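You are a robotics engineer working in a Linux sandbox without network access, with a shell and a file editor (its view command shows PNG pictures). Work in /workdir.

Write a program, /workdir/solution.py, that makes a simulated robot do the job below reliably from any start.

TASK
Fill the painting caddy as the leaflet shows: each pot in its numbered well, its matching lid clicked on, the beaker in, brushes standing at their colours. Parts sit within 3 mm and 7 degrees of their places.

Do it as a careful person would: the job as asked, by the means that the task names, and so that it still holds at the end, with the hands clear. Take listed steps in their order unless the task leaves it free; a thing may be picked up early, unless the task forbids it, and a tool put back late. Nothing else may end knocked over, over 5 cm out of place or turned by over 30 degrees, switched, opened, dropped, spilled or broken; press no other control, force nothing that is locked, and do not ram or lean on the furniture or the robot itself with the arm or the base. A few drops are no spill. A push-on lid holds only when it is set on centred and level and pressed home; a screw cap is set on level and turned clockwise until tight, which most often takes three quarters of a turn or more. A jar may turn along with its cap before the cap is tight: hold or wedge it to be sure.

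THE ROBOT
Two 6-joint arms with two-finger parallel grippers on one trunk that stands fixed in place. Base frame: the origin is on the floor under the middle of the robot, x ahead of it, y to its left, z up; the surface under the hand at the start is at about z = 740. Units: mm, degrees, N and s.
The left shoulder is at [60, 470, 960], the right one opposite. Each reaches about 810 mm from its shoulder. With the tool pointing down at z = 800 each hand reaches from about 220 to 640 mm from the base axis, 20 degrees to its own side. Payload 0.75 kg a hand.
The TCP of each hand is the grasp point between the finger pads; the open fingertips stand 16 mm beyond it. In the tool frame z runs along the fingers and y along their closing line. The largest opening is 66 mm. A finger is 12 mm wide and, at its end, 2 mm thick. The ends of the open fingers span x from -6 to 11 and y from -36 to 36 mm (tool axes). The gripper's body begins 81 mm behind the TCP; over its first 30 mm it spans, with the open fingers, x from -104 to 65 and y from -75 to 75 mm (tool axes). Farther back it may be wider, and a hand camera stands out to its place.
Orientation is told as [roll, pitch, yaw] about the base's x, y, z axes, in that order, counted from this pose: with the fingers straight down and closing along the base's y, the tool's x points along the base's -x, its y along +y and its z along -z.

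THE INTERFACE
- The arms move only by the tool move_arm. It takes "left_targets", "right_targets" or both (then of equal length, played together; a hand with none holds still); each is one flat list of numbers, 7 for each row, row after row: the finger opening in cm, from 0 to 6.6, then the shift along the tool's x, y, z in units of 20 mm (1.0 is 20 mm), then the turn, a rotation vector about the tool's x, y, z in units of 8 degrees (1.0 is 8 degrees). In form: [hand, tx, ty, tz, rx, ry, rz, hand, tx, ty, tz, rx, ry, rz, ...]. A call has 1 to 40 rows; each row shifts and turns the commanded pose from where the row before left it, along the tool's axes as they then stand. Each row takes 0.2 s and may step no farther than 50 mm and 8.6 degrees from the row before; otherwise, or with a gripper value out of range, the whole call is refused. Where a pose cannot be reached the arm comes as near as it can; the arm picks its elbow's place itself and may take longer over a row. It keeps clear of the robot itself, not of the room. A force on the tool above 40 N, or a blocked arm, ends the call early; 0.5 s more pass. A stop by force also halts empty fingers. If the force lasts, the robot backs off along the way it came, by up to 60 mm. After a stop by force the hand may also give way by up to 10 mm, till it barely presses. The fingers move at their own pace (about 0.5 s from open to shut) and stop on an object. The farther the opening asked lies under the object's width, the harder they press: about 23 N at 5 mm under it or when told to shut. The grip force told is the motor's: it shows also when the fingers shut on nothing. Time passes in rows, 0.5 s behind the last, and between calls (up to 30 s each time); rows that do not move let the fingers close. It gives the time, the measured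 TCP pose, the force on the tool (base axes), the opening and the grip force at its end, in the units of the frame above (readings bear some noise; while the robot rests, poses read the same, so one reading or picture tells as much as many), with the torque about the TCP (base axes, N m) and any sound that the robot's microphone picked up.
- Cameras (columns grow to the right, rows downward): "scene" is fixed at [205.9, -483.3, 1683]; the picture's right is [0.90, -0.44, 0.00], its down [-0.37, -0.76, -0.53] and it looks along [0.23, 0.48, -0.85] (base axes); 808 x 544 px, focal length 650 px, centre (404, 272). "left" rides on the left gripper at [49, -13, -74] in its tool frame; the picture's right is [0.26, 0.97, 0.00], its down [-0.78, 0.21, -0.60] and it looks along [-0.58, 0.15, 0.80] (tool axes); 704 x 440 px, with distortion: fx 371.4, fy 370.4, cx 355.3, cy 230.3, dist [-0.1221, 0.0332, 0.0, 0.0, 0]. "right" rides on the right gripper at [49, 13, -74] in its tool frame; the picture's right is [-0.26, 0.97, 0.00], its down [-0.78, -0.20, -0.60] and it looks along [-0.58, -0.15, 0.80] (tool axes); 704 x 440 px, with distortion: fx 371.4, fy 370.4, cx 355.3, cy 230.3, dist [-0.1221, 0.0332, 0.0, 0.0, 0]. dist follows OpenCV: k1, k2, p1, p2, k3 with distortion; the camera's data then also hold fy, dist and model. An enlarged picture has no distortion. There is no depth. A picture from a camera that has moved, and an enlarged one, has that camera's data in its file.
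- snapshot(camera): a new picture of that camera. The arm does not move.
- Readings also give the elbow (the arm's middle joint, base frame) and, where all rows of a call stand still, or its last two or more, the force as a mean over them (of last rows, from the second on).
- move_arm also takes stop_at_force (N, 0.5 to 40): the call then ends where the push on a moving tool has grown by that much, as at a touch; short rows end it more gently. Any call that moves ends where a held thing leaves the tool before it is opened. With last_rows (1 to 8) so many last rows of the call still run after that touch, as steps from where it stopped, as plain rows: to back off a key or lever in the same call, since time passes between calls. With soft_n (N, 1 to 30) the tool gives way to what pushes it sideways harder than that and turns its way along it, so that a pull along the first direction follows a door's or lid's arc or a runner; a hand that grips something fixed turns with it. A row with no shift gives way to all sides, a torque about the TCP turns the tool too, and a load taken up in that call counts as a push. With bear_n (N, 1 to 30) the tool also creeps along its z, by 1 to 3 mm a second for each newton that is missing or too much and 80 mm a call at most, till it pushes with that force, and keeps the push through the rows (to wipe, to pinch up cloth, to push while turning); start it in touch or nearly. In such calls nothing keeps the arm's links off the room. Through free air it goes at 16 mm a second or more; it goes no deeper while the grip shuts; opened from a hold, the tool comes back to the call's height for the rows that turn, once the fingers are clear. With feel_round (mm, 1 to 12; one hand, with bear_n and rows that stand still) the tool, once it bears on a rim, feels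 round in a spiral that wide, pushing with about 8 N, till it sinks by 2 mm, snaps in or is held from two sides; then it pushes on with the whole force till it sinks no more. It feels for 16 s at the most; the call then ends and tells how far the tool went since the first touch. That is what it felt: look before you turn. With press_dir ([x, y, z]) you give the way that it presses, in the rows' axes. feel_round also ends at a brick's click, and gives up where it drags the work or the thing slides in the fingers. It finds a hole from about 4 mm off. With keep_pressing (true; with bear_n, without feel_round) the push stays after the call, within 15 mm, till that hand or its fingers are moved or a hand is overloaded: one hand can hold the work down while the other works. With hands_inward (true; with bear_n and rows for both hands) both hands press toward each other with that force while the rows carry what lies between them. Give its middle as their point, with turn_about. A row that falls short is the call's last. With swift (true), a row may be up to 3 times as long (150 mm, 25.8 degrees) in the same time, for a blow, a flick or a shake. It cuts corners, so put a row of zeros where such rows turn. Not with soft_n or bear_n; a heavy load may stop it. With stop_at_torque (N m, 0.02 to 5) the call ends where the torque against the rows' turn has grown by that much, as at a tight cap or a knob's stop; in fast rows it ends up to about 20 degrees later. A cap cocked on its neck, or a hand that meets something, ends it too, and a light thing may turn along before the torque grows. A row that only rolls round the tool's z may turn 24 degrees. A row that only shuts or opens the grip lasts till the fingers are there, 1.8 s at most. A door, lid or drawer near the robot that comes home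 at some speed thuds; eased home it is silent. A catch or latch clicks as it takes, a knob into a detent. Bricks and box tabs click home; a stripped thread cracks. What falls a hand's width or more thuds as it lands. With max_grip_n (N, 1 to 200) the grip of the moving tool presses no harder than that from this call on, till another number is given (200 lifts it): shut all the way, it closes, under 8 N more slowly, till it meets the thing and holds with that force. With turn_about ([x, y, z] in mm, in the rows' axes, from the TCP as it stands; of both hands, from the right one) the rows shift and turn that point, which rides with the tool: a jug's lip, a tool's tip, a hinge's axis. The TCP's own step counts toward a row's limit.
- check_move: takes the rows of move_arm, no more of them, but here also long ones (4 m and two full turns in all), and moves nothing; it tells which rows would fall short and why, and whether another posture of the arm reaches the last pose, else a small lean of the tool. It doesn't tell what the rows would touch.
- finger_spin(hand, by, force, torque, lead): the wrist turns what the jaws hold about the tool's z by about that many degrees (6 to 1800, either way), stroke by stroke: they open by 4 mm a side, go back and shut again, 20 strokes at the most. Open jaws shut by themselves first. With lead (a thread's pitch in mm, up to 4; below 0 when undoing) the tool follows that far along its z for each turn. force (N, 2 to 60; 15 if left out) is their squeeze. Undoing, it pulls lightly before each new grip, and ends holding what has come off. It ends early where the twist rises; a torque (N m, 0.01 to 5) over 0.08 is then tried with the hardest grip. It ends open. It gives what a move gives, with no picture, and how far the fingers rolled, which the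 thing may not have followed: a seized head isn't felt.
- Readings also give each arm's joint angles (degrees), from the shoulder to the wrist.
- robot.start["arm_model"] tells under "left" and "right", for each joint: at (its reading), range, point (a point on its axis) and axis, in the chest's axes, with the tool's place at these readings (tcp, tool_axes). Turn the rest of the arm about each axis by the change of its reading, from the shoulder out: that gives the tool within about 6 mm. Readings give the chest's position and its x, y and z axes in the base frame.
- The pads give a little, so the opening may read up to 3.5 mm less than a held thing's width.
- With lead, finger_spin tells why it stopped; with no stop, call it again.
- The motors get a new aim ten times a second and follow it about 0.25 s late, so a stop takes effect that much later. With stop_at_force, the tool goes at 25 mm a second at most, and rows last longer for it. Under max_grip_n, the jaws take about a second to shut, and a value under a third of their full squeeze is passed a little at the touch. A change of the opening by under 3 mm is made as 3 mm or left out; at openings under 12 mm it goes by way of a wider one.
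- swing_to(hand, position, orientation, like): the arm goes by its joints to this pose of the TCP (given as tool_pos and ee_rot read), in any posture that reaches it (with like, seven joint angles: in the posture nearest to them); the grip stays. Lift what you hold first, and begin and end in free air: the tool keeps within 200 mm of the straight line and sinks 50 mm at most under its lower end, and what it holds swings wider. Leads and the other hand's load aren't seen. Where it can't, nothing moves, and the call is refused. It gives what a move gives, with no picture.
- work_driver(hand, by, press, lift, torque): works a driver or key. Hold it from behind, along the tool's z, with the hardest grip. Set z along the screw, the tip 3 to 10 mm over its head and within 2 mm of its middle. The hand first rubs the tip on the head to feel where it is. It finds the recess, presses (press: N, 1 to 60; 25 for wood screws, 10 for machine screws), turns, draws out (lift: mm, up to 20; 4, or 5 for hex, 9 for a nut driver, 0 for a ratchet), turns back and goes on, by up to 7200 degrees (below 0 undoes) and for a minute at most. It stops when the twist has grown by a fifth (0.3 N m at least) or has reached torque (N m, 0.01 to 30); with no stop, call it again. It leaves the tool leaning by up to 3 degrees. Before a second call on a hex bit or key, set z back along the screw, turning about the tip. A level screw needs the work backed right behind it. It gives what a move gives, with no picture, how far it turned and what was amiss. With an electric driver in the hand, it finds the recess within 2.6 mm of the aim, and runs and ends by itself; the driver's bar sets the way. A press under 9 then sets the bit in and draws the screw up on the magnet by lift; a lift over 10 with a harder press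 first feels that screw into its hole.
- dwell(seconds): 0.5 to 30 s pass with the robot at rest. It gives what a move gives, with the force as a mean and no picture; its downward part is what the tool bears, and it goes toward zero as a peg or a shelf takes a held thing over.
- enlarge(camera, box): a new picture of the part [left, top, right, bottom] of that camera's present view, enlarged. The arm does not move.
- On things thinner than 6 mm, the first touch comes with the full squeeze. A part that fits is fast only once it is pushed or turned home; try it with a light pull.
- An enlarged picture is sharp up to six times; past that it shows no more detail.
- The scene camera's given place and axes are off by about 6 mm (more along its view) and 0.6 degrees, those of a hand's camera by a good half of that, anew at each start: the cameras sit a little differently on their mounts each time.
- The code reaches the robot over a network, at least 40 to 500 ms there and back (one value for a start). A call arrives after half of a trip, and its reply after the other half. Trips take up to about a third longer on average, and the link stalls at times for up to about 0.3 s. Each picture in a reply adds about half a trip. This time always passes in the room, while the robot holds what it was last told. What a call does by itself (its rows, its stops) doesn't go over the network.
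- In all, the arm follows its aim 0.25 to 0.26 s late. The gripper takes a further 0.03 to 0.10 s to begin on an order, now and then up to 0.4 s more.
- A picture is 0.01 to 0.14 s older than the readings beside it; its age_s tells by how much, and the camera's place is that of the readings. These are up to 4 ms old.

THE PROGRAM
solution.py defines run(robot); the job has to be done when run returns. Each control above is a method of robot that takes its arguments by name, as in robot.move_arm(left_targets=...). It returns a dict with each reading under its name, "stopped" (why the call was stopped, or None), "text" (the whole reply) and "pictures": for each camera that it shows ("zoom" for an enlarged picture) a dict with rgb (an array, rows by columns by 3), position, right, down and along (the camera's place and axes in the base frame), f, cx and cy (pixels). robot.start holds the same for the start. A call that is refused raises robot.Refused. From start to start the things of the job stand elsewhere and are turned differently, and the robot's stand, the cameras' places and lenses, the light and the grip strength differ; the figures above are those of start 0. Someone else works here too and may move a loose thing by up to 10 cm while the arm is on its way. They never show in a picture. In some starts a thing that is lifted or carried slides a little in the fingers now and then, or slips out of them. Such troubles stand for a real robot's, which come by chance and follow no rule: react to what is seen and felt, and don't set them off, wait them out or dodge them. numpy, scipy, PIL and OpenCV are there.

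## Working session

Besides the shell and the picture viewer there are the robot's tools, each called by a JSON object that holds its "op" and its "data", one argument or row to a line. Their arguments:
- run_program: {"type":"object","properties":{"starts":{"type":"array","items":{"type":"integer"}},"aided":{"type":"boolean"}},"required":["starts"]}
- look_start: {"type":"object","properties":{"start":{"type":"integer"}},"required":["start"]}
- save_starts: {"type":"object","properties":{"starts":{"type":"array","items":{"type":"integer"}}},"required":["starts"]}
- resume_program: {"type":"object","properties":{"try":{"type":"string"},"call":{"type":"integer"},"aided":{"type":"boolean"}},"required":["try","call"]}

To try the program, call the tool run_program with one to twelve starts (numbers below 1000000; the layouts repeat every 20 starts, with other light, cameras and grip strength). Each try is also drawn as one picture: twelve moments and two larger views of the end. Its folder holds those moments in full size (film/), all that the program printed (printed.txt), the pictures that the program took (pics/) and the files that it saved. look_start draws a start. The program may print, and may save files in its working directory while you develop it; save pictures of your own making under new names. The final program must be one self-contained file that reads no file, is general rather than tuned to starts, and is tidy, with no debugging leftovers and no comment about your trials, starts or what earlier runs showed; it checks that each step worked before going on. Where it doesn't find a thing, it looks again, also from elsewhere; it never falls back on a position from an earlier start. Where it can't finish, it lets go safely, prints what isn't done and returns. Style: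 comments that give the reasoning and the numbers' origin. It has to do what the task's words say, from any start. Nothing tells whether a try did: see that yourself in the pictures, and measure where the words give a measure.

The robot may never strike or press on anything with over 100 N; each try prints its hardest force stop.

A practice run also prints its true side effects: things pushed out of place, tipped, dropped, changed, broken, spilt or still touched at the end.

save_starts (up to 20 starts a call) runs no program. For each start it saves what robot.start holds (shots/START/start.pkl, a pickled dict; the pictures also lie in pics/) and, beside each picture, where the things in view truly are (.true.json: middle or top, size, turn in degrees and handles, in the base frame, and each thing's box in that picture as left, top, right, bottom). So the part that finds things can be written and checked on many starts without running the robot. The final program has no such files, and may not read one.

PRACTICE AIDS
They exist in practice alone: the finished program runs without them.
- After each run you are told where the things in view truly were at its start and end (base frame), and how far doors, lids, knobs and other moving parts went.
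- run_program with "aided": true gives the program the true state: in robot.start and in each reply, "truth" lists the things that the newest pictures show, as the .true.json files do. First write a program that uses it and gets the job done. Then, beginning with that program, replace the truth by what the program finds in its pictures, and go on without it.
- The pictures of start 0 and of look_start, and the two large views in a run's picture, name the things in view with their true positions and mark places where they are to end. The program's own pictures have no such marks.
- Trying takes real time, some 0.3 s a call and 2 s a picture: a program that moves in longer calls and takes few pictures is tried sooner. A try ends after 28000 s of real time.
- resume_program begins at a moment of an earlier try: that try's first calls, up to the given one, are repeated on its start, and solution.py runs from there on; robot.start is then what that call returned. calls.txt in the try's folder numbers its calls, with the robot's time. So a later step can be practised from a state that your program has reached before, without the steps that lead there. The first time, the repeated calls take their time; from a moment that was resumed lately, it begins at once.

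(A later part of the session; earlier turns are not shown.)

View /workdir/tmp/m8.png

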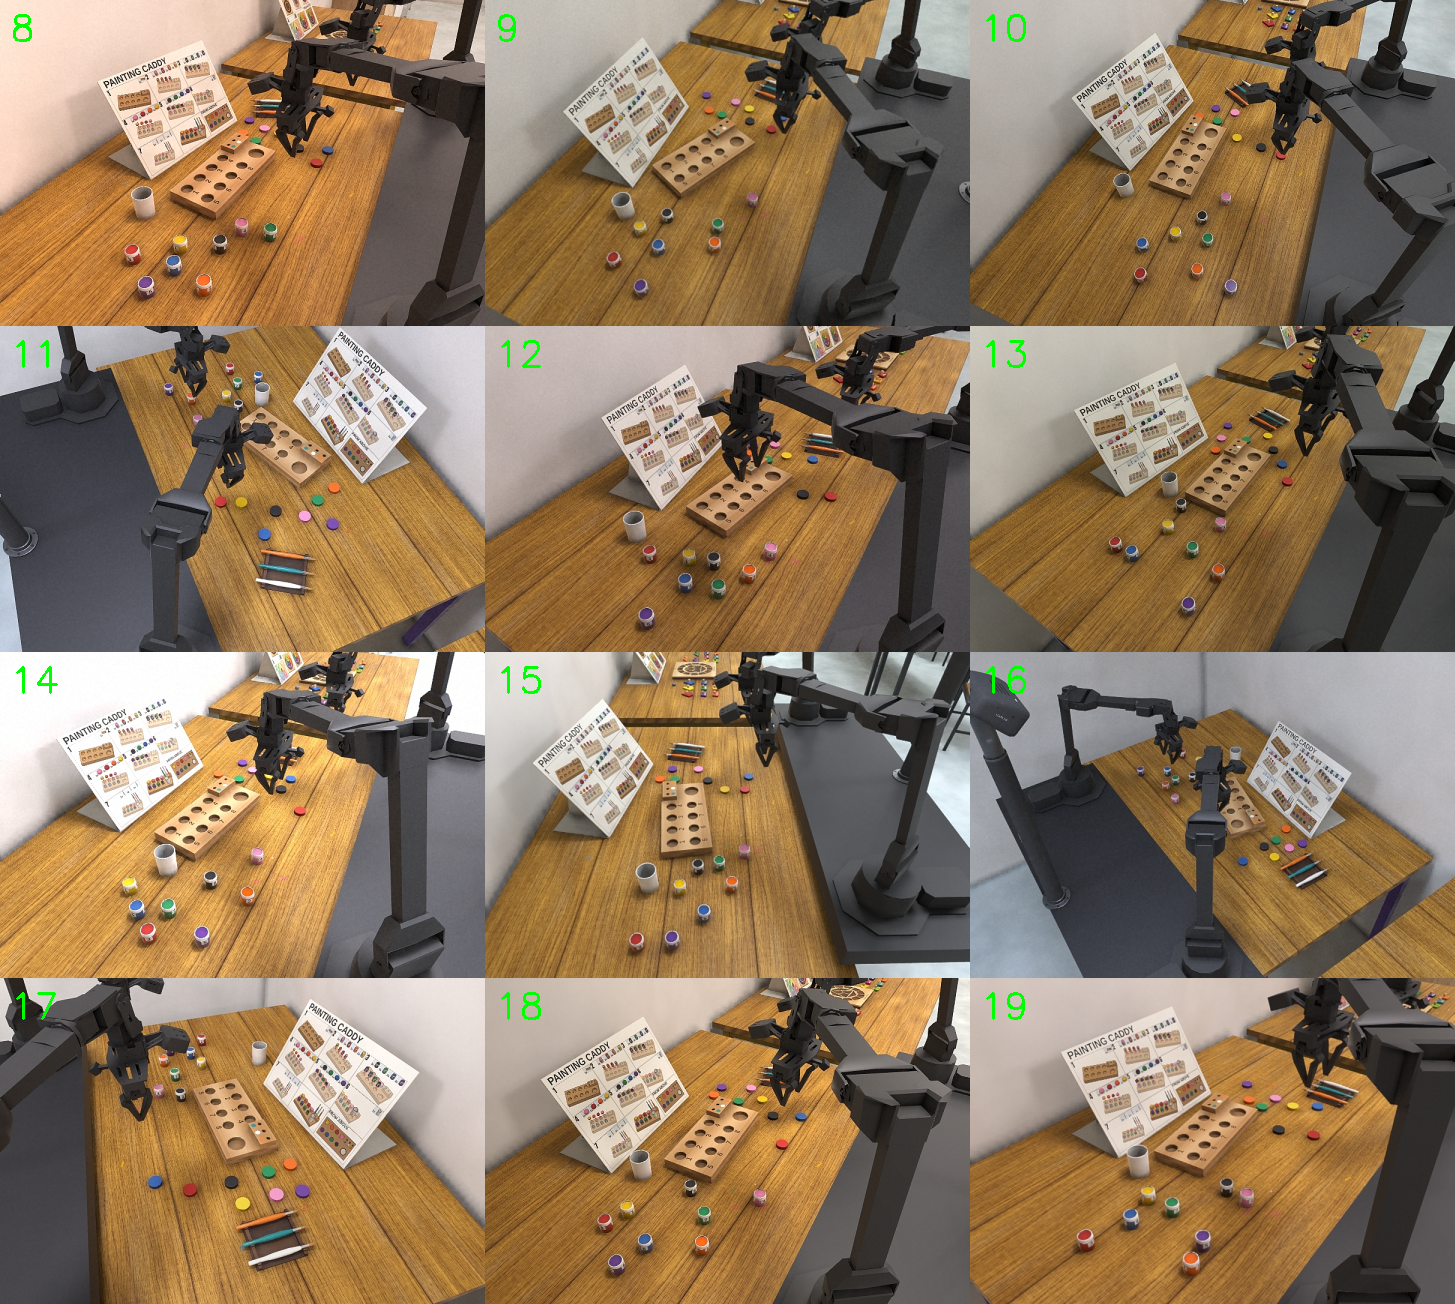

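{"op": "run_program", "data": {
  "starts": [0],
  "aided": true
}}

```text
start 0: the program ran to its end; ended at 4 s after 10 calls; force stops 0; side effects: none; picture: runs/002_start0/film.png
truly, at the start (base frame, mm): painting caddy middle [569.0, 119.0, 764.0], turned -90.0 degrees; yellow paint pot middle [617.0, 434.0, 758.0], turned -98.0 degrees; orange paint pot middle [412.0, 464.0, 758.0], turned -72.0 degrees; red paint pot middle [606.0, 523.0, 758.0], turned -56.0 degrees; pink paint pot middle [392.0, 295.0, 758.0], turned -135.0 degrees; purple paint pot middle [503.0, 530.0, 758.0], turned -95.0 degrees; blue paint pot middle [529.0, 384.0, 758.0], turned -33.0 degrees; green paint pot middle [448.0, 395.0, 758.0], turned -84.0 degrees; black paint pot middle [558.0, 326.0, 758.0], turned -92.0 degrees; rinse beaker middle [701.0, 379.0, 775.0], turned -99.0 degrees; teal class brush middle [624.0, -332.0, 756.0], turned -96.0 degrees; white class brush middle [620.0, -376.0, 756.0], turned -96.0 degrees; orange class brush middle [629.0, -287.0, 756.0], turned -96.0 degrees; yellow pot lid middle [525.0, -202.0, 745.0], turned -80.0 degrees; orange pot lid middle [655.0, -87.0, 745.0], turned -73.0 degrees; red pot lid middle [432.0, -4.0, 745.0], turned -113.0 degrees
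truly, at the end (base frame, mm): painting caddy middle [569.0, 119.0, 764.0], turned -90.0 degrees; yellow paint pot middle [617.0, 434.0, 758.0], turned -98.0 degrees; orange paint pot middle [412.0, 464.0, 758.0], turned -72.0 degrees; red paint pot middle [606.0, 523.0, 758.0], turned -56.0 degrees; pink paint pot middle [392.0, 295.0, 758.0], turned -135.0 degrees; purple paint pot middle [503.0, 530.0, 758.0], turned -95.0 degrees; blue paint pot middle [529.0, 384.0, 758.0], turned -33.0 degrees; green paint pot middle [448.0, 395.0, 758.0], turned -84.0 degrees; black paint pot middle [558.0, 326.0, 758.0], turned -92.0 degrees; rinse beaker middle [701.0, 379.0, 775.0], turned -99.0 degrees; teal class brush middle [624.0, -332.0, 756.0], turned -96.0 degrees; white class brush middle [620.0, -376.0, 756.0], turned -96.0 degrees; orange class brush middle [629.0, -287.0, 756.0], turned -96.0 degrees; yellow pot lid middle [525.0, -202.0, 745.0], turned -80.0 degrees; orange pot lid middle [655.0, -87.0, 745.0], turned -73.0 degrees; red pot lid middle [432.0, -4.0, 745.0], turned -113.0 degrees
23.8, 'cx': -163.3, 'cy': 1056.9, 'age_s': 0.048, 'rgb': (544, 808, 3)}
3.89 times; it has an f, cx and cy of its own {'position': array([ 205.9, -483.3, 1683. ]), 'right': array([ 0.8994, -0.4372,  0.    ]), 'down': array([-0.3695, -0.7601, -0.5344]), 'along': array([ 0.2337,  0.4806, -0.8452]), 'f': 2523.8, 'cx': -551.9, 'cy': 823.8, 'age_s': 0.028, 'rgb': (544, 808, 3)}
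3.89 times; it has an f, cx and cy of its own {'position': array([ 205.9, -483.3, 1683. ]), 'right': array([ 0.8994, -0.4372,  0.    ]), 'down': array([-0.3695, -0.7601, -0.5344]), 'along': array([ 0.2337,  0.4806, -0.8452]), 'f': 2523.8, 'cx': -163.3, 'cy': 707.2, 'age_s': 0.04, 'rgb': (544, 808, 3)}
4.53 times; it has an f, cx and cy of its own {'position': array([ 205.9, -483.3, 1683. ]), 'right': array([ 0.8994, -0.4372,  0.    ]), 'down': array([-0.3695, -0.7601, -0.5344]), 'along': array([ 0.2337,  0.4806, -0.8452]), 'f': 2944.4, 'cx': -529.9, 'cy': 507.7, 'age_s': 0.02, 'rgb': (544, 808, 3)}
3.02 times; it has an f, cx and cy of its own {'position': array([ 205.9, -483.3, 1683. ]), 'right': array([ 0.8994, -0.4372,  0.    ]), 'down': array([-0.3695, -0.7601, -0.5344]), 'along': array([ 0.2337,  0.4806, -0.8452]), 'f': 1962.9, 'cx': 234.8, 'cy': 429.2, 'age_s': 0.022, 'rgb': (544, 808, 3)}
7.77 times; it has an f, cx and cy of its own {'position': array([ 205.9, -483.3, 1683. ]), 'right': array([ 0.8994, -0.4372,  0.    ]), 'down': array([-0.3695, -0.7601, -0.5344]), 'along': array([ 0.2337,  0.4806, -0.8452]), 'f': 5047.6, 'cx': -303.2, 'cy': 443.0, 'age_s': 0.035, 'rgb': (544, 808, 3)}
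4.53 times; it has an f, cx and cy of its own {'position': array([ 205.9, -483.3, 1683. ]), 'right': array([ 0.8994, -0.4372,  0.    ]), 'down': array([-0.3695, -0.7601, -0.5344]), 'along': array([ 0.2337,  0.4806, -0.8452]), 'f': 2944.4, 'cx': -575.2, 'cy': -444.3, 'age_s': 0.047, 'rgb': (544, 808, 3)}
5.18 times; it has an f, cx and cy of its own {'position': array([ 205.9, -483.3, 1683. ]), 'right': array([ 0.8994, -0.4372,  0.    ]), 'down': array([-0.3695, -0.7601, -0.5344]), 'along': array([ 0.2337,  0.4806, -0.8452]), 'f': 3365.1, 'cx': 424.7, 'cy': 1124.3, 'age_s': 0.017, 'rgb': (544, 808, 3)}
4.53 times; it has an f, cx and cy of its own {'position': array([ 205.9, -483.3, 1683. ]), 'right': array([ 0.8994, -0.4372,  0.    ]), 'down': array([-0.3695, -0.7601, -0.5344]), 'along': array([ 0.2337,  0.4806, -0.8452]), 'f': 2944.4, 'cx': -257.9, 'cy': 9.1, 'age_s': 0.029, 'rgb': (544, 808, 3)}
```

```bash
cd /workdir; ls -R runs/002_start0 | head -60; python3 -c "
import cv2, numpy as np,glob
fs=sorted(glob.glob('runs/002_start0/pics/*zoom*.png')); print(fs)
ims=[cv2.imread(f) for f in fs]
cv2.imwrite('tmp/a.png',np.vstack([np.hstack(ims[1:3]),np.hstack(ims[3:5])]))
cv2.imwrite('tmp/b.png',np.vstack([np.hstack(ims[5:7]),np.hstack(ims[7:9])]))
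"
```

```text
runs/002_start0:
calls.txt
film
film.png
pics
printed.txt
solution.py

runs/002_start0/film:
00_0s.png
01_0s.png
02_0s.png
03_0s.png
04_0s.png
05_0s.png
06_4s.png
07_4s.png
08_4s.png
09_4s.png
10_4s.png
11_4s.png

runs/002_start0/pics:
000_left.json
000_left.png
000_right.json
000_right.png
000_scene.json
000_scene.png
001_zoom.json
001_zoom.png
002_zoom.json
002_zoom.png
003_zoom.json
003_zoom.png
004_zoom.json
004_zoom.png
005_zoom.json
005_zoom.png
006_zoom.json
006_zoom.png
007_zoom.json
007_zoom.png
008_zoom.json
008_zoom.png
009_zoom.json
009_zoom.png
010_zoom.json
010_zoom.png
['runs/002_start0/pics/001_zoom.png', 'runs/002_start0/pics/002_zoom.png', 'runs/002_start0/pics/003_zoom.png', 'runs/002_start0/pics/004_zoom.png', 'runs/002_start0/pics/005_zoom.png', 'runs/002_start0/pics/006_zoom.png', 'runs/002_start0/pics/007_zoom.png', 'runs/002_start0/pics/008_zoom.png', 'runs/002_start0/pics/009_zoom.png', 'runs/002_start0/pics/010_zoom.png']
```

View /workdir/tmp/a.png

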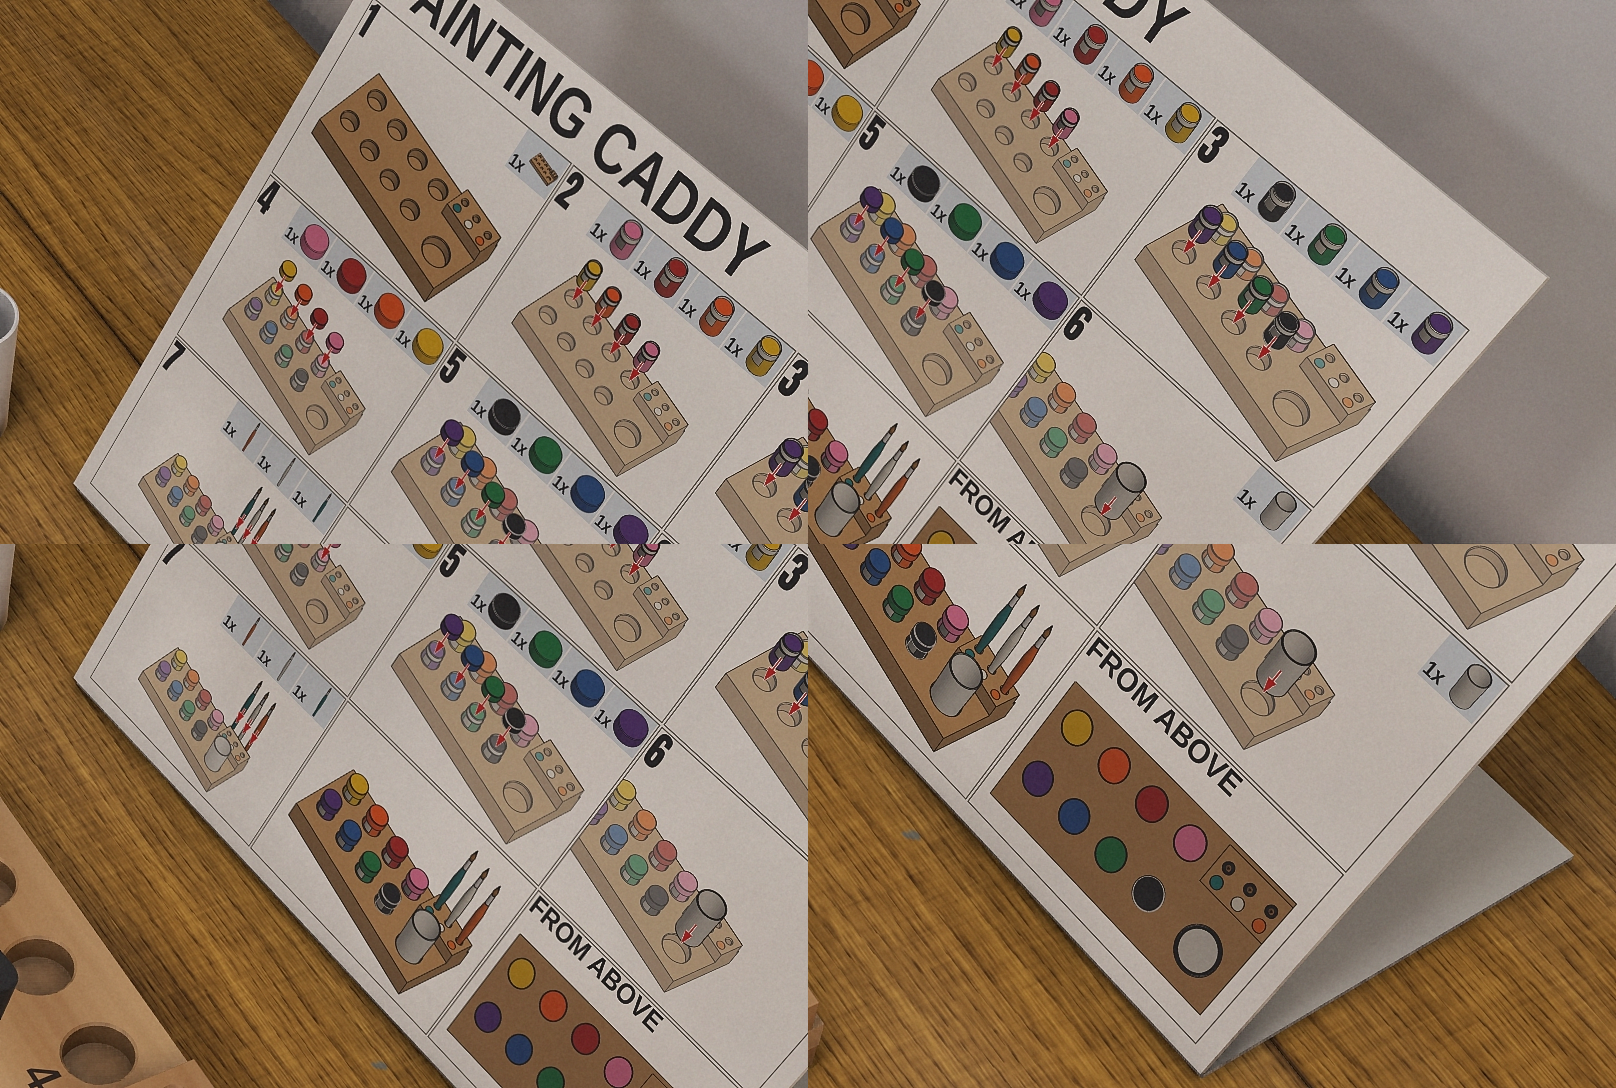

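View /workdir/tmp/b.png

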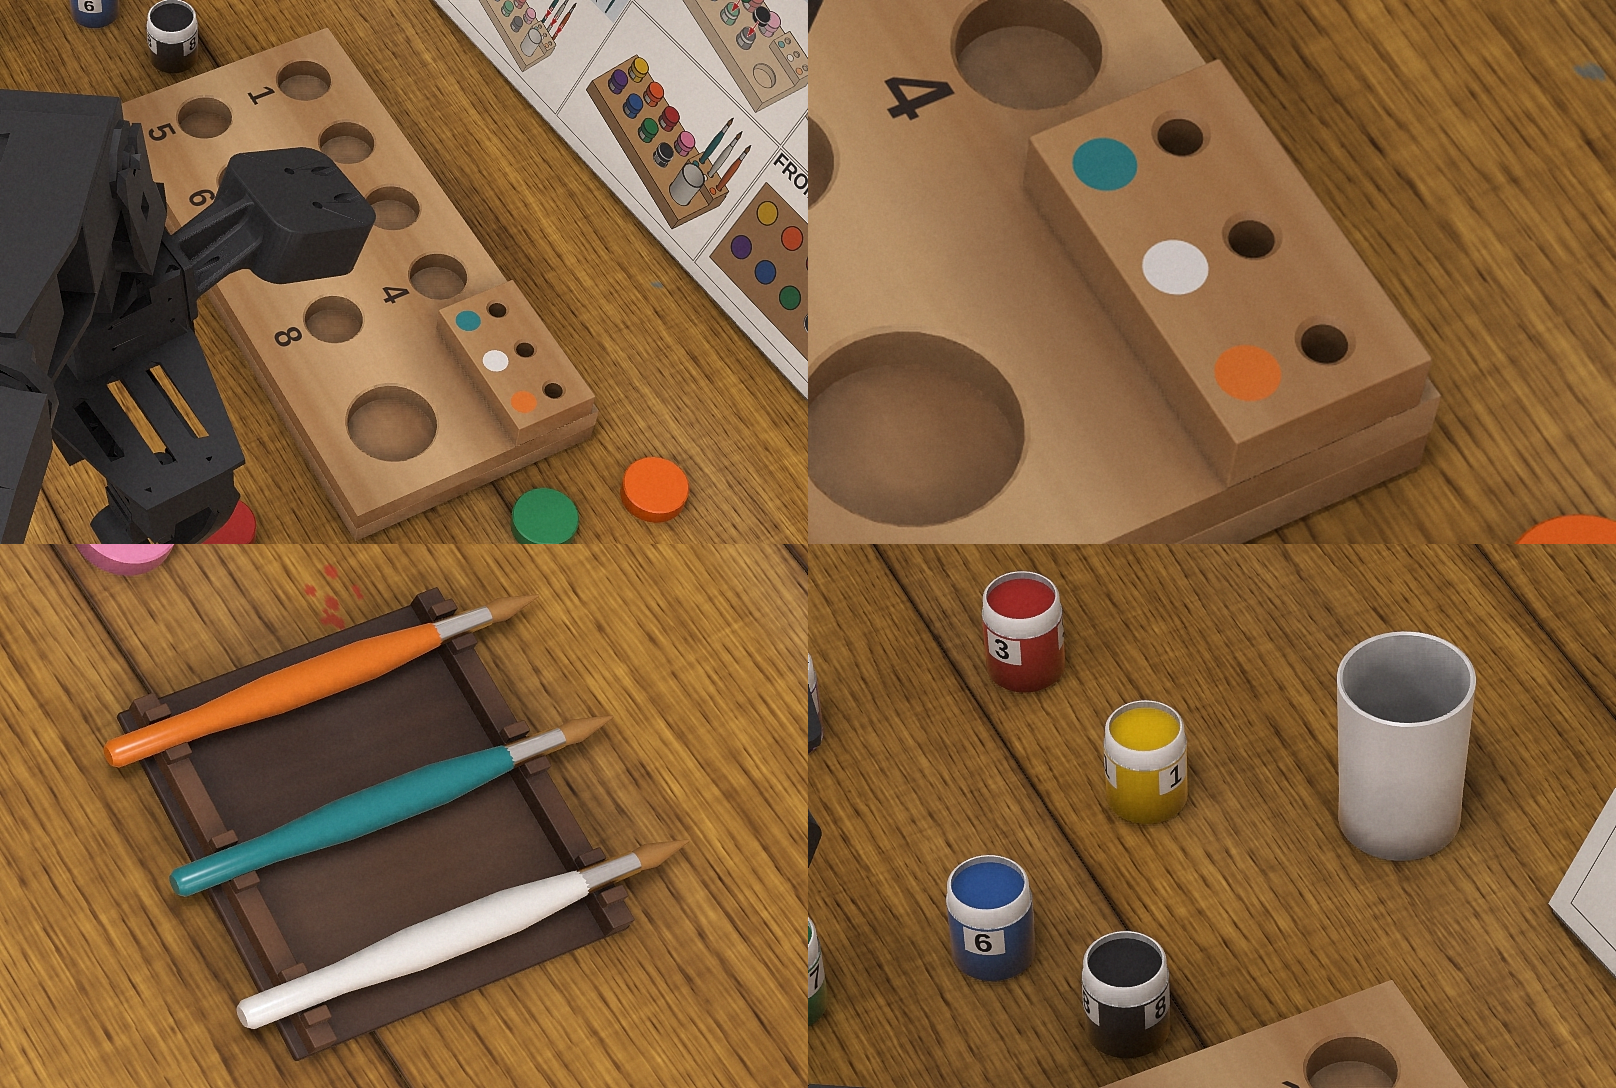

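View /workdir/runs/002_start0/film.png

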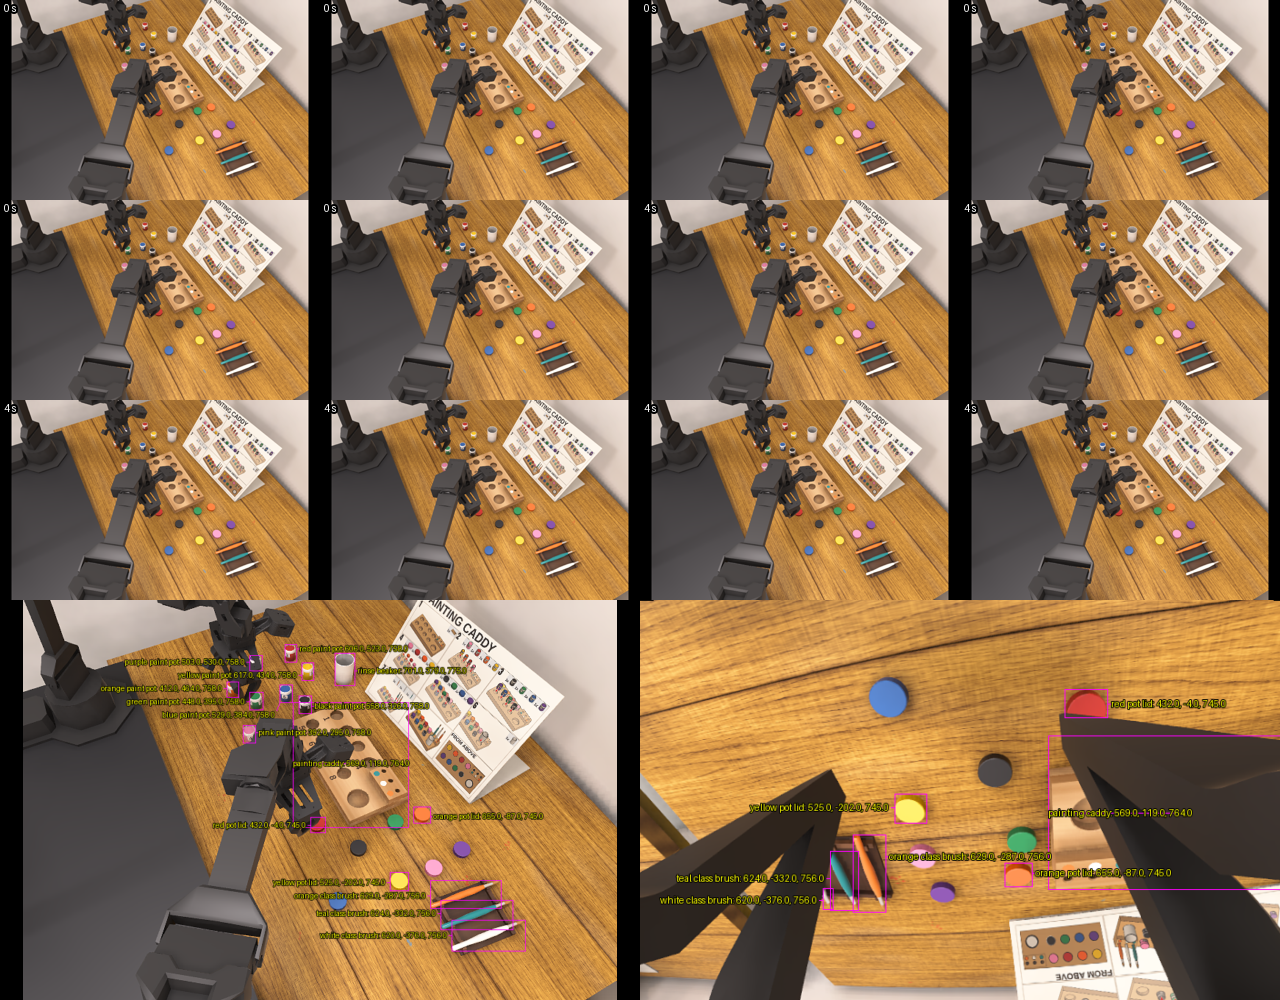

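```bash
cd /workdir; cat > solution.py <<'EOF'
import time, os, sys, pickle
import numpy as np
def show(r):
    print({k:v for k,v in r.items() if k not in('pictures','text','truth') and not k.startswith('right') and not k.startswith('chest')}, list(r.get('pictures',{}).keys()))
def run(robot):
    print(os.getcwd(), os.path.exists('/workdir'), os.listdir('.'), os.cpu_count())
    print([a for a in dir(robot)])
    t=time.time()
    for rows in ([6.6,0,0,0,0,0,0],[6.6,0,0,0,0,0,0],[6.6,0,0,1,0,0,0],[6.6,0,0,0,0,0,0]*3,[6.6,0,0,-1,0,0,0],[6.6,0,0,0,0,0,0]*30):
        r=robot.move_arm(left_targets=rows); show(r); print('t',time.time()-t); t=time.time()
    print(r['text']); print(type(r['pictures']))
    for k in range(6):
        r=robot.move_arm(left_targets=[6.6,-0.05,0,0,0,0,0]); print(r['left_tool_pos'],r['left_joint angles'],time.time()-t); t=time.time()
    r=robot.snapshot(camera='left'); show(r); print('t',time.time()-t); t=time.time()
    r=robot.dwell(seconds=1); show(r); print('t',time.time()-t); t=time.time()
    r=robot.check_move(left_targets=[6.6,-20,0,5,0,0,0]); print(r); print('t',time.time()-t); t=time.time()
    r=robot.enlarge(camera='left',box=[0,0,704,440]); print(r['text'], {k:(v.shape if k=='rgb' else v) for k,v in r['pictures']['zoom'].items()})
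    open('test.txt','w').write('x')
EOF
```

```text
(no output)
```

{"op": "run_program", "data": {
  "starts": [0]
}}

```text
start 0: the program ran to its end; ended at 21 s after 16 calls; force stops 0; side effects: none; picture: runs/003_start0/film.png
truly, at the start (base frame, mm): painting caddy middle [569.0, 119.0, 764.0], turned -90.0 degrees; yellow paint pot middle [617.0, 434.0, 758.0], turned -98.0 degrees; orange paint pot middle [412.0, 464.0, 758.0], turned -72.0 degrees; red paint pot middle [606.0, 523.0, 758.0], turned -56.0 degrees; pink paint pot middle [392.0, 295.0, 758.0], turned -135.0 degrees; purple paint pot middle [503.0, 530.0, 758.0], turned -95.0 degrees; blue paint pot middle [529.0, 384.0, 758.0], turned -33.0 degrees; green paint pot middle [448.0, 395.0, 758.0], turned -84.0 degrees; black paint pot middle [558.0, 326.0, 758.0], turned -92.0 degrees; rinse beaker middle [701.0, 379.0, 775.0], turned -99.0 degrees; teal class brush middle [624.0, -332.0, 756.0], turned -96.0 degrees; white class brush middle [620.0, -376.0, 756.0], turned -96.0 degrees; orange class brush middle [629.0, -287.0, 756.0], turned -96.0 degrees; yellow pot lid middle [525.0, -202.0, 745.0], turned -80.0 degrees; orange pot lid middle [655.0, -87.0, 745.0], turned -73.0 degrees; red pot lid middle [432.0, -4.0, 745.0], turned -113.0 degrees
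truly, at the end (base frame, mm): painting caddy middle [569.0, 119.0, 764.0], turned -90.0 degrees; yellow paint pot middle [617.0, 434.0, 758.0], turned -98.0 degrees; orange paint pot middle [412.0, 464.0, 758.0], turned -72.0 degrees; red paint pot middle [606.0, 523.0, 758.0], turned -56.0 degrees; pink paint pot middle [392.0, 295.0, 758.0], turned -135.0 degrees; purple paint pot middle [503.0, 530.0, 758.0], turned -95.0 degrees; blue paint pot middle [529.0, 384.0, 758.0], turned -33.0 degrees; green paint pot middle [448.0, 395.0, 758.0], turned -84.0 degrees; black paint pot middle [558.0, 326.0, 758.0], turned -92.0 degrees; rinse beaker middle [701.0, 379.0, 775.0], turned -99.0 degrees; teal class brush middle [624.0, -332.0, 756.0], turned -96.0 degrees; white class brush middle [620.0, -376.0, 756.0], turned -96.0 degrees; orange class brush middle [629.0, -287.0, 756.0], turned -96.0 degrees; yellow pot lid middle [525.0, -202.0, 745.0], turned -80.0 degrees; orange pot lid middle [655.0, -87.0, 745.0], turned -73.0 degrees; red pot lid middle [432.0, -4.0, 745.0], turned -113.0 degrees
he tool's z of": [210.0, -130.0]} []
t 3.815061330795288
clock: 11.8
left_tool_pos: [365.4, 200.7, 1011.4]
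left_ee_rot: [1.0, 1.4, -0.1]
left_wrist_force: [-2.1, 1.2, -2.3]
left_mean force: [-2.96, 2.43, -2.68]
left_moment: [0.0, -0.05, 0.01]
left_grip_width: 65.9
left_grip_force: 0.1
left_joint angles: [41.3, 10.8, 0.0, 85.4, 0.2, 85.5, 41.1]
left_elbow: [146.2, 394.0, 1243.2]
right_tool_pos: [340.2, -90.2, 984.3]
right_ee_rot: [-1.0, 0.6, 0.3]
right_wrist_force: [1.3, 1.4, 0.9]
right_mean force: [1.13, 1.28, 0.78]
right_moment: [-0.03, 0.08, 0.07]
right_grip_width: 65.9
right_grip_force: 0.0
right_joint angles: [53.6, 24.2, 0.0, 70.6, -0.1, 86.4, 53.2]
right_elbow: [165.2, -327.0, 1209.1]
left joints allow a turn about the tool's z of: [210.0, -130.0]
chest position: [0.0, 0.0, 960.0]
chest axes: [[1.0, 0.0, 0.0], [0.0, 1.0, 0.0], [0.0, 0.0, 1.0]]
<class 'dict'>
[365.4, 200.8, 1011.5] [41.3, 10.8, 0.0, 85.4, 0.2, 85.5, 41.1] 1.1736953258514404
[365.9, 200.5, 1012.3] [41.3, 10.8, 0.0, 85.2, 0.2, 85.6, 41.1] 0.5139718055725098
[366.4, 200.4, 1013.3] [41.2, 10.8, 0.0, 85.0, 0.2, 85.6, 41.0] 0.6558988094329834
[367.2, 199.8, 1013.7] [41.2, 10.9, 0.0, 84.7, 0.2, 85.7, 41.0] 0.6736278533935547
[368.5, 200.6, 1013.4] [41.0, 11.1, 0.0, 84.6, 0.2, 85.7, 40.8] 0.6155507564544678
[369.1, 200.2, 1013.1] [41.0, 11.2, 0.0, 84.5, 0.2, 85.7, 40.7] 0.5081653594970703
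{'stopped': None, 'taken': ''} ['left']
t 1.4552466869354248
{'stopped': None, 'clock': 19.8, 'left_tool_pos': [369.4, 200.1, 1013.2], 'left_ee_rot': [0.7, 1.2, -0.2], 'left_wrist_force': [-6.8, 4.0, -2.5], 'left_mean force': [-6.63, 4.74, -2.47], 'left_moment': [0.01, -0.07, 0.1], 'left_grip_width': 65.9, 'left_grip_force': 0.0, 'left_joint angles': [41.0, 11.2, 0.0, 84.4, 0.2, 85.7, 40.7], 'left_elbow': [148.1, 392.9, 1243.1]} []
t 0.8591957092285156
{'stopped': None, 'text': 'left hand would fall short: row 1 (row 1: the arm is stretched; short by 221.0 mm and 0.0 degrees; no clear posture reaches the last pose from here)', 'left hand would fall short': 'row 1 (row 1: the arm is stretched; short by 221.0 mm and 0.0 degrees; no clear posture reaches the last pose from here)', 'pictures': {}}
t 0.3042435646057129
0.89 times; it has an f, cx and cy of its own {'position': array([ 321.9,  186.1, 1088.3]), 'right': array([-0.253 ,  0.9673,  0.0162]), 'down': array([0.7877, 0.1963, 0.584 ]), 'along': array([ 0.5617,  0.1606, -0.8116]), 'f': 330.3, 'cx': 355.3, 'cy': 230.5, 'age_s': 0.022, 'rgb': (442, 704, 3)}
```

```bash
cd /workdir; d=$(ls -d runs/* | tail -1); cat $d/printed.txt; cat $d/calls.txt; ls $d $d/pics
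```

```text
/workdir/runs/003_start0 True ['.link', 'solution.py', 'printed.txt', 'pics'] 2
['Refused', '__class__', '__delattr__', '__dict__', '__dir__', '__doc__', '__eq__', '__firstlineno__', '__format__', '__ge__', '__getattr__', '__getattribute__', '__getstate__', '__gt__', '__hash__', '__init__', '__init_subclass__', '__le__', '__lt__', '__module__', '__ne__', '__new__', '__reduce__', '__reduce_ex__', '__repr__', '__setattr__', '__sizeof__', '__static_attributes__', '__str__', '__subclasshook__', '__weakref__', '_answer', '_n', 'start']
{'stopped': None, 'clock': 0.9, 'left_tool_pos': [365.9, 200.7, 1012.8], 'left_ee_rot': [0.8, 1.1, -0.2], 'left_wrist_force': [-2.8, 1.5, -1.7], 'left_mean force': [-1.44, 0.8, -0.57], 'left_moment': [0.0, -0.12, 0.07], 'left_grip_width': 65.9, 'left_grip_force': 0.1, 'left_joint angles': [41.3, 10.7, 0.0, 85.3, 0.2, 85.4, 41.1], 'left_elbow': [146.0, 394.9, 1243.9], "left joints allow a turn about the tool's z of": [210.0, -130.0]} []
t 0.49445009231567383
{'stopped': None, 'clock': 1.8, 'left_tool_pos': [365.9, 200.7, 1012.8], 'left_ee_rot': [0.8, 1.1, -0.2], 'left_wrist_force': [-3.0, 1.4, -1.9], 'left_mean force': [-2.73, 2.56, -1.61], 'left_moment': [-0.02, -0.11, 0.07], 'left_grip_width': 65.9, 'left_grip_force': 0.1, 'left_joint angles': [41.3, 10.7, 0.0, 85.3, 0.2, 85.4, 41.1], 'left_elbow': [146.0, 394.9, 1243.9], "left joints allow a turn about the tool's z of": [210.0, -130.0]} []
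t 0.5046346187591553
{'stopped': None, 'clock': 2.8, 'left_tool_pos': [366.7, 199.9, 998.4], 'left_ee_rot': [0.3, 0.6, -0.2], 'left_wrist_force': [-0.5, -0.5, 2.5], 'left_moment': [0.11, 0.0, 0.02], 'left_grip_width': 65.9, 'left_grip_force': 0.1, 'left_joint angles': [41.3, 10.8, 0.0, 87.9, 0.2, 82.0, 41.1], 'left_elbow': [146.1, 393.8, 1244.1], "left joints allow a turn about the tool's z of": [210.0, -130.0]} []
t 0.7479901313781738
{'stopped': None, 'clock': 4.1, 'left_tool_pos': [366.7, 199.8, 997.2], 'left_ee_rot': [0.3, 0.6, -0.2], 'left_wrist_force': [0.3, -0.6, 2.7], 'left_mean force': [0.19, -0.47, 2.93], 'left_moment': [0.11, 0.03, 0.02], 'left_grip_width': 65.9, 'left_grip_force': 0.0, 'left_joint angles': [41.3, 10.8, 0.0, 88.1, 0.2, 81.8, 41.1], 'left_elbow': [146.2, 394.0, 1243.2], "left joints allow a turn about the tool's z of": [210.0, -130.0]} []
t 0.9483325481414795
{'stopped': None, 'clock': 5.1, 'left_tool_pos': [365.2, 201.1, 1009.7], 'left_ee_rot': [1.0, 1.4, -0.1], 'left_wrist_force': [-3.7, 3.9, -3.0], 'left_moment': [0.01, -0.04, -0.01], 'left_grip_width': 65.9, 'left_grip_force': 0.0, 'left_joint angles': [41.3, 10.8, 0.0, 85.7, 0.2, 85.3, 41.1], 'left_elbow': [146.2, 394.0, 1243.2], "left joints allow a turn about the tool's z of": [210.0, -130.0]} []
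t 0.7496418952941895
{'stopped': None, 'clock': 11.8, 'left_tool_pos': [365.4, 200.7, 1011.4], 'left_ee_rot': [1.0, 1.4, -0.1], 'left_wrist_force': [-2.1, 1.2, -2.3], 'left_mean force': [-2.96, 2.43, -2.68], 'left_moment': [0.0, -0.05, 0.01], 'left_grip_width': 65.9, 'left_grip_force': 0.1, 'left_joint angles': [41.3, 10.8, 0.0, 85.4, 0.2, 85.5, 41.1], 'left_elbow': [146.2, 394.0, 1243.2], "left joints allow a turn about the tool's z of": [210.0, -130.0]} []
t 3.815061330795288
clock: 11.8
left_tool_pos: [365.4, 200.7, 1011.4]
left_ee_rot: [1.0, 1.4, -0.1]
left_wrist_force: [-2.1, 1.2, -2.3]
left_mean force: [-2.96, 2.43, -2.68]
left_moment: [0.0, -0.05, 0.01]
left_grip_width: 65.9
left_grip_force: 0.1
left_joint angles: [41.3, 10.8, 0.0, 85.4, 0.2, 85.5, 41.1]
left_elbow: [146.2, 394.0, 1243.2]
right_tool_pos: [340.2, -90.2, 984.3]
right_ee_rot: [-1.0, 0.6, 0.3]
right_wrist_force: [1.3, 1.4, 0.9]
right_mean force: [1.13, 1.28, 0.78]
right_moment: [-0.03, 0.08, 0.07]
right_grip_width: 65.9
right_grip_force: 0.0
right_joint angles: [53.6, 24.2, 0.0, 70.6, -0.1, 86.4, 53.2]
right_elbow: [165.2, -327.0, 1209.1]
left joints allow a turn about the tool's z of: [210.0, -130.0]
chest position: [0.0, 0.0, 960.0]
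chest axes: [[1.0, 0.0, 0.0], [0.0, 1.0, 0.0], [0.0, 0.0, 1.0]]
<class 'dict'>
[365.4, 200.8, 1011.5] [41.3, 10.8, 0.0, 85.4, 0.2, 85.5, 41.1] 1.1736953258514404
[365.9, 200.5, 1012.3] [41.3, 10.8, 0.0, 85.2, 0.2, 85.6, 41.1] 0.5139718055725098
[366.4, 200.4, 1013.3] [41.2, 10.8, 0.0, 85.0, 0.2, 85.6, 41.0] 0.6558988094329834
[367.2, 199.8, 1013.7] [41.2, 10.9, 0.0, 84.7, 0.2, 85.7, 41.0] 0.6736278533935547
[368.5, 200.6, 1013.4] [41.0, 11.1, 0.0, 84.6, 0.2, 85.7, 40.8] 0.6155507564544678
[369.1, 200.2, 1013.1] [41.0, 11.2, 0.0, 84.5, 0.2, 85.7, 40.7] 0.5081653594970703
{'stopped': None, 'taken': ''} ['left']
t 1.4552466869354248
{'stopped': None, 'clock': 19.8, 'left_tool_pos': [369.4, 200.1, 1013.2], 'left_ee_rot': [0.7, 1.2, -0.2], 'left_wrist_force': [-6.8, 4.0, -2.5], 'left_mean force': [-6.63, 4.74, -2.47], 'left_moment': [0.01, -0.07, 0.1], 'left_grip_width': 65.9, 'left_grip_force': 0.0, 'left_joint angles': [41.0, 11.2, 0.0, 84.4, 0.2, 85.7, 40.7], 'left_elbow': [148.1, 392.9, 1243.1]} []
t 0.8591957092285156
{'stopped': None, 'text': 'left hand would fall short: row 1 (row 1: the arm is stretched; short by 221.0 mm and 0.0 degrees; no clear posture reaches the last pose from here)', 'left hand would fall short': 'row 1 (row 1: the arm is stretched; short by 221.0 mm and 0.0 degrees; no clear posture reaches the last pose from here)', 'pictures': {}}
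t 0.3042435646057129
0.89 times; it has an f, cx and cy of its own {'position': array([ 321.9,  186.1, 1088.3]), 'right': array([-0.253 ,  0.9673,  0.0162]), 'down': array([0.7877, 0.1963, 0.584 ]), 'along': array([ 0.5617,  0.1606, -0.8116]), 'f': 330.3, 'cx': 355.3, 'cy': 230.5, 'age_s': 0.022, 'rgb': (442, 704, 3)}
1 0.9 s move_arm
2 1.8 s move_arm
3 2.8 s move_arm
4 4.1 s move_arm
5 5.1 s move_arm
6 11.8 s move_arm
7 12.9 s move_arm
8 13.9 s move_arm
9 14.8 s move_arm
10 15.8 s move_arm
11 16.7 s move_arm
12 17.7 s move_arm
13 17.9 s snapshot
14 19.8 s dwell
15 20.1 s check_move
16 20.3 s enlarge
runs/003_start0:
calls.txt
film
film.png
pics
printed.txt
solution.py
test.txt

runs/003_start0/pics:
000_left.json
000_left.png
000_right.json
000_right.png
000_scene.json
000_scene.png
016_left.json
016_left.png
019_zoom.json
019_zoom.png
```

```bash
cd /workdir; df -h . /tmp; mkdir -p dev; cat > dev/base.py <<'EOF'
import numpy as np, pickle, time, os, cv2
from scipy.spatial.transform import Rotation as Rot
R0=np.diag([-1.,1,-1])
def rv(v): return Rot.from_rotvec(np.radians(v)).as_matrix()
def tov(R): return np.degrees(Rot.from_matrix(R).as_rotvec())
def Rz(a): return rv([0,0,a])
def Ry(a): return rv([0,a,0])
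def Rx(a): return rv([a,0,0])
def from_rpy(e): return Rz(e[2])@Ry(e[1])@Rx(e[0])@R0
def to_rpy(R): return Rot.from_matrix(R@R0).as_euler('xyz',degrees=True)
def tool(heading,lean,roll=0): return Rz(heading)@Ry(-lean)@R0@Rz(roll)
SH={'left':np.array([60,470,960.]),'right':np.array([60,-470,960.])}
def heading(side,p): d=np.array(p[:2])-SH[side][:2]; return np.degrees(np.arctan2(d[1],d[0]))
class Rec:
    """records calls and replies"""
    def __init__(s,robot):
        s.r=robot; s.Refused=robot.Refused; s.start=robot.start; s.f=open('log.pkl','wb'); s.n=0
        s.put('start',{},robot.start)
    def put(s,name,kw,r):
        o=dict(r); 
        o['pictures']={c:{k:(cv2.imencode('.jpg',v[...,::-1],[1,97,cv2.IMWRITE_JPEG_SAMPLING_FACTOR,cv2.IMWRITE_JPEG_SAMPLING_FACTOR_444])[1] if k=='rgb' else v) for k,v in p.items()} for c,p in r.get('pictures',{}).items()}
        pickle.dump((name,kw,o),s.f); s.f.flush()
    def note(s,**kw): pickle.dump(('note',kw,{'pictures':{}}),s.f); s.f.flush()
    def __getattr__(s,name):
        def call(**kw):
            r=getattr(s.r,name)(**kw); s.n+=1; s.put(name,kw,r); return r
        return call
def load(d):
    out=[]
    with open(os.path.join(d,'log.pkl'),'rb') as f:
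        while True:
            try: e=pickle.load(f)
            except Exception: break
            out.append(e)
    return out
def img(p): return cv2.imdecode(p['rgb'],1)
class Arm:
    def __init__(s,robot,side):
        s.robot=robot; s.side=side; s.r=robot.start; s.grip=66
        s.p=s.pos()+[4,0,8]; s.R=R0.copy()
    def pos(s): return np.array(s.r[s.side+'_tool_pos'])
    def rot(s): return from_rpy(s.r[s.side+'_ee_rot'])
    def swing(s,p,R):
        s.r=s.robot.swing_to(hand=s.side,position=[float(x) for x in p],orientation=[float(x) for x in to_rpy(R)]); s.p=np.array(p,float); s.R=R
    def rows(s,p,R=None,step=40,turn=8,grip=None,hold=0):
        if R is None: R=s.R
        if grip is not None: s.grip=grip
        p=np.array(p,float); w=tov(s.R.T@R); d=p-s.p
        n=int(max(1,np.ceil(np.linalg.norm(d)/step),np.ceil(np.linalg.norm(w)/turn))); out=[]
        for i in range(n):
            out+=[s.grip/10,*(s.R.T@d/n/20),*(w/n/8)]; s.R=s.R@rv(w/n)
        s.p=p; s.R=R
        return [float(x) for x in out+[s.grip/10,0,0,0,0,0,0]*hold]
    def send(s,rows,**kw):
        for i in range(0,len(rows),280):
            s.r=s.robot.move_arm(**{s.side+'_targets':rows[i:i+280]},**kw)
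            if s.r['stopped']: print('STOP',s.r['stopped']); break
        return s.r
    def go(s,p,R=None,step=40,turn=8,grip=None,hold=1,**kw):
        r=s.send(s.rows(p,R,step,turn,grip,hold),**kw)
        if hasattr(s.robot,'note'): s.robot.note(side=s.side,cp=s.p.copy(),cR=s.R.copy())
        return r
    def snap(s): return s.robot.snapshot(camera=s.side)
EOF
cat > dev/e1.py <<'EOF'
from base import *
def run(robot):
    robot=Rec(robot)
    T={t['name']:t for t in robot.start['truth']['things']} if isinstance(robot.start['truth'],dict) else {t['name']:t for t in robot.start['truth']}
    c=np.array(T['painting caddy']['centre'])
    L=Arm(robot,'left'); R=Arm(robot,'right')
    L.swing([330,400,1000],tool(0,0)); print(L.pos(),L.r['left_ee_rot'])
    R.swing([330,-400,1000],tool(0,0)); print(R.pos(),R.r['right_ee_rot'])
    robot.snapshot(camera='scene')
    def px(p):
        s=robot.start['pictures']['scene']; d=np.array(p)-s['position']; z=d@s['along']
        return s['cx']+s['f']*(d@s['right'])/z, s['cy']+s['f']*(d@s['down'])/z
    def zoom(p,w):
        u,v=px(p); robot.enlarge(camera='scene',box=[int(max(0,u-w)),int(max(0,v-w*.67)),int(min(808,u+w)),int(min(544,v+w*.67))])
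    zoom(c,130)
    for A in (L,R):
        sg=1 if A is L else -1
        for (dist,z,lean,roll,dh) in [(150,950,0,0,0),(120,860,0,0,0),(100,860,10,0,25),(160,900,-10,0,-20),(200,900,20,0,0),(90,840,30,0,0),(70,830,45,0,0),(70,900,45,180,0),(60,950,45,180,0),(100,950,45,90,0),(150,950,0,0,0)]:
            tgt=c+[0,60*sg if A is L else -100,0]
            h=heading(A.side,tgt); u=Rz(h)@[1,0,0]
            if A is R: dist+=20
            p=tgt-u*dist; p[2]=z
            if roll==180:
                if abs(tov(A.R.T@tool(h,lean,0))[2])<45: A.go(p,tool(h,lean,90*sg))
            A.go(p,tool(h+dh,lean,roll*sg),hold=2); A.snap()
            print(A.side,np.round(A.pos()-A.p,1),np.round(tov(A.rot()@A.R.T),1),A.r[A.side+'_joint angles'],A.r[A.side+'_wrist_force'])
            if A is L and lean==45: zoom(A.pos()-A.R[:,2]*60,100)
        A.go([330,400*sg,1000],tool(0,0))
EOF
cat > solution.py <<'EOF'
import sys; sys.path.insert(0,'/workdir/dev')
from e1 import run
EOF
```

```text
Filesystem      Size  Used Avail Use% Mounted on
/dev/vda        252G  1.5G   80G   2% /
/dev/vda        252G  1.5G   80G   2% /
```

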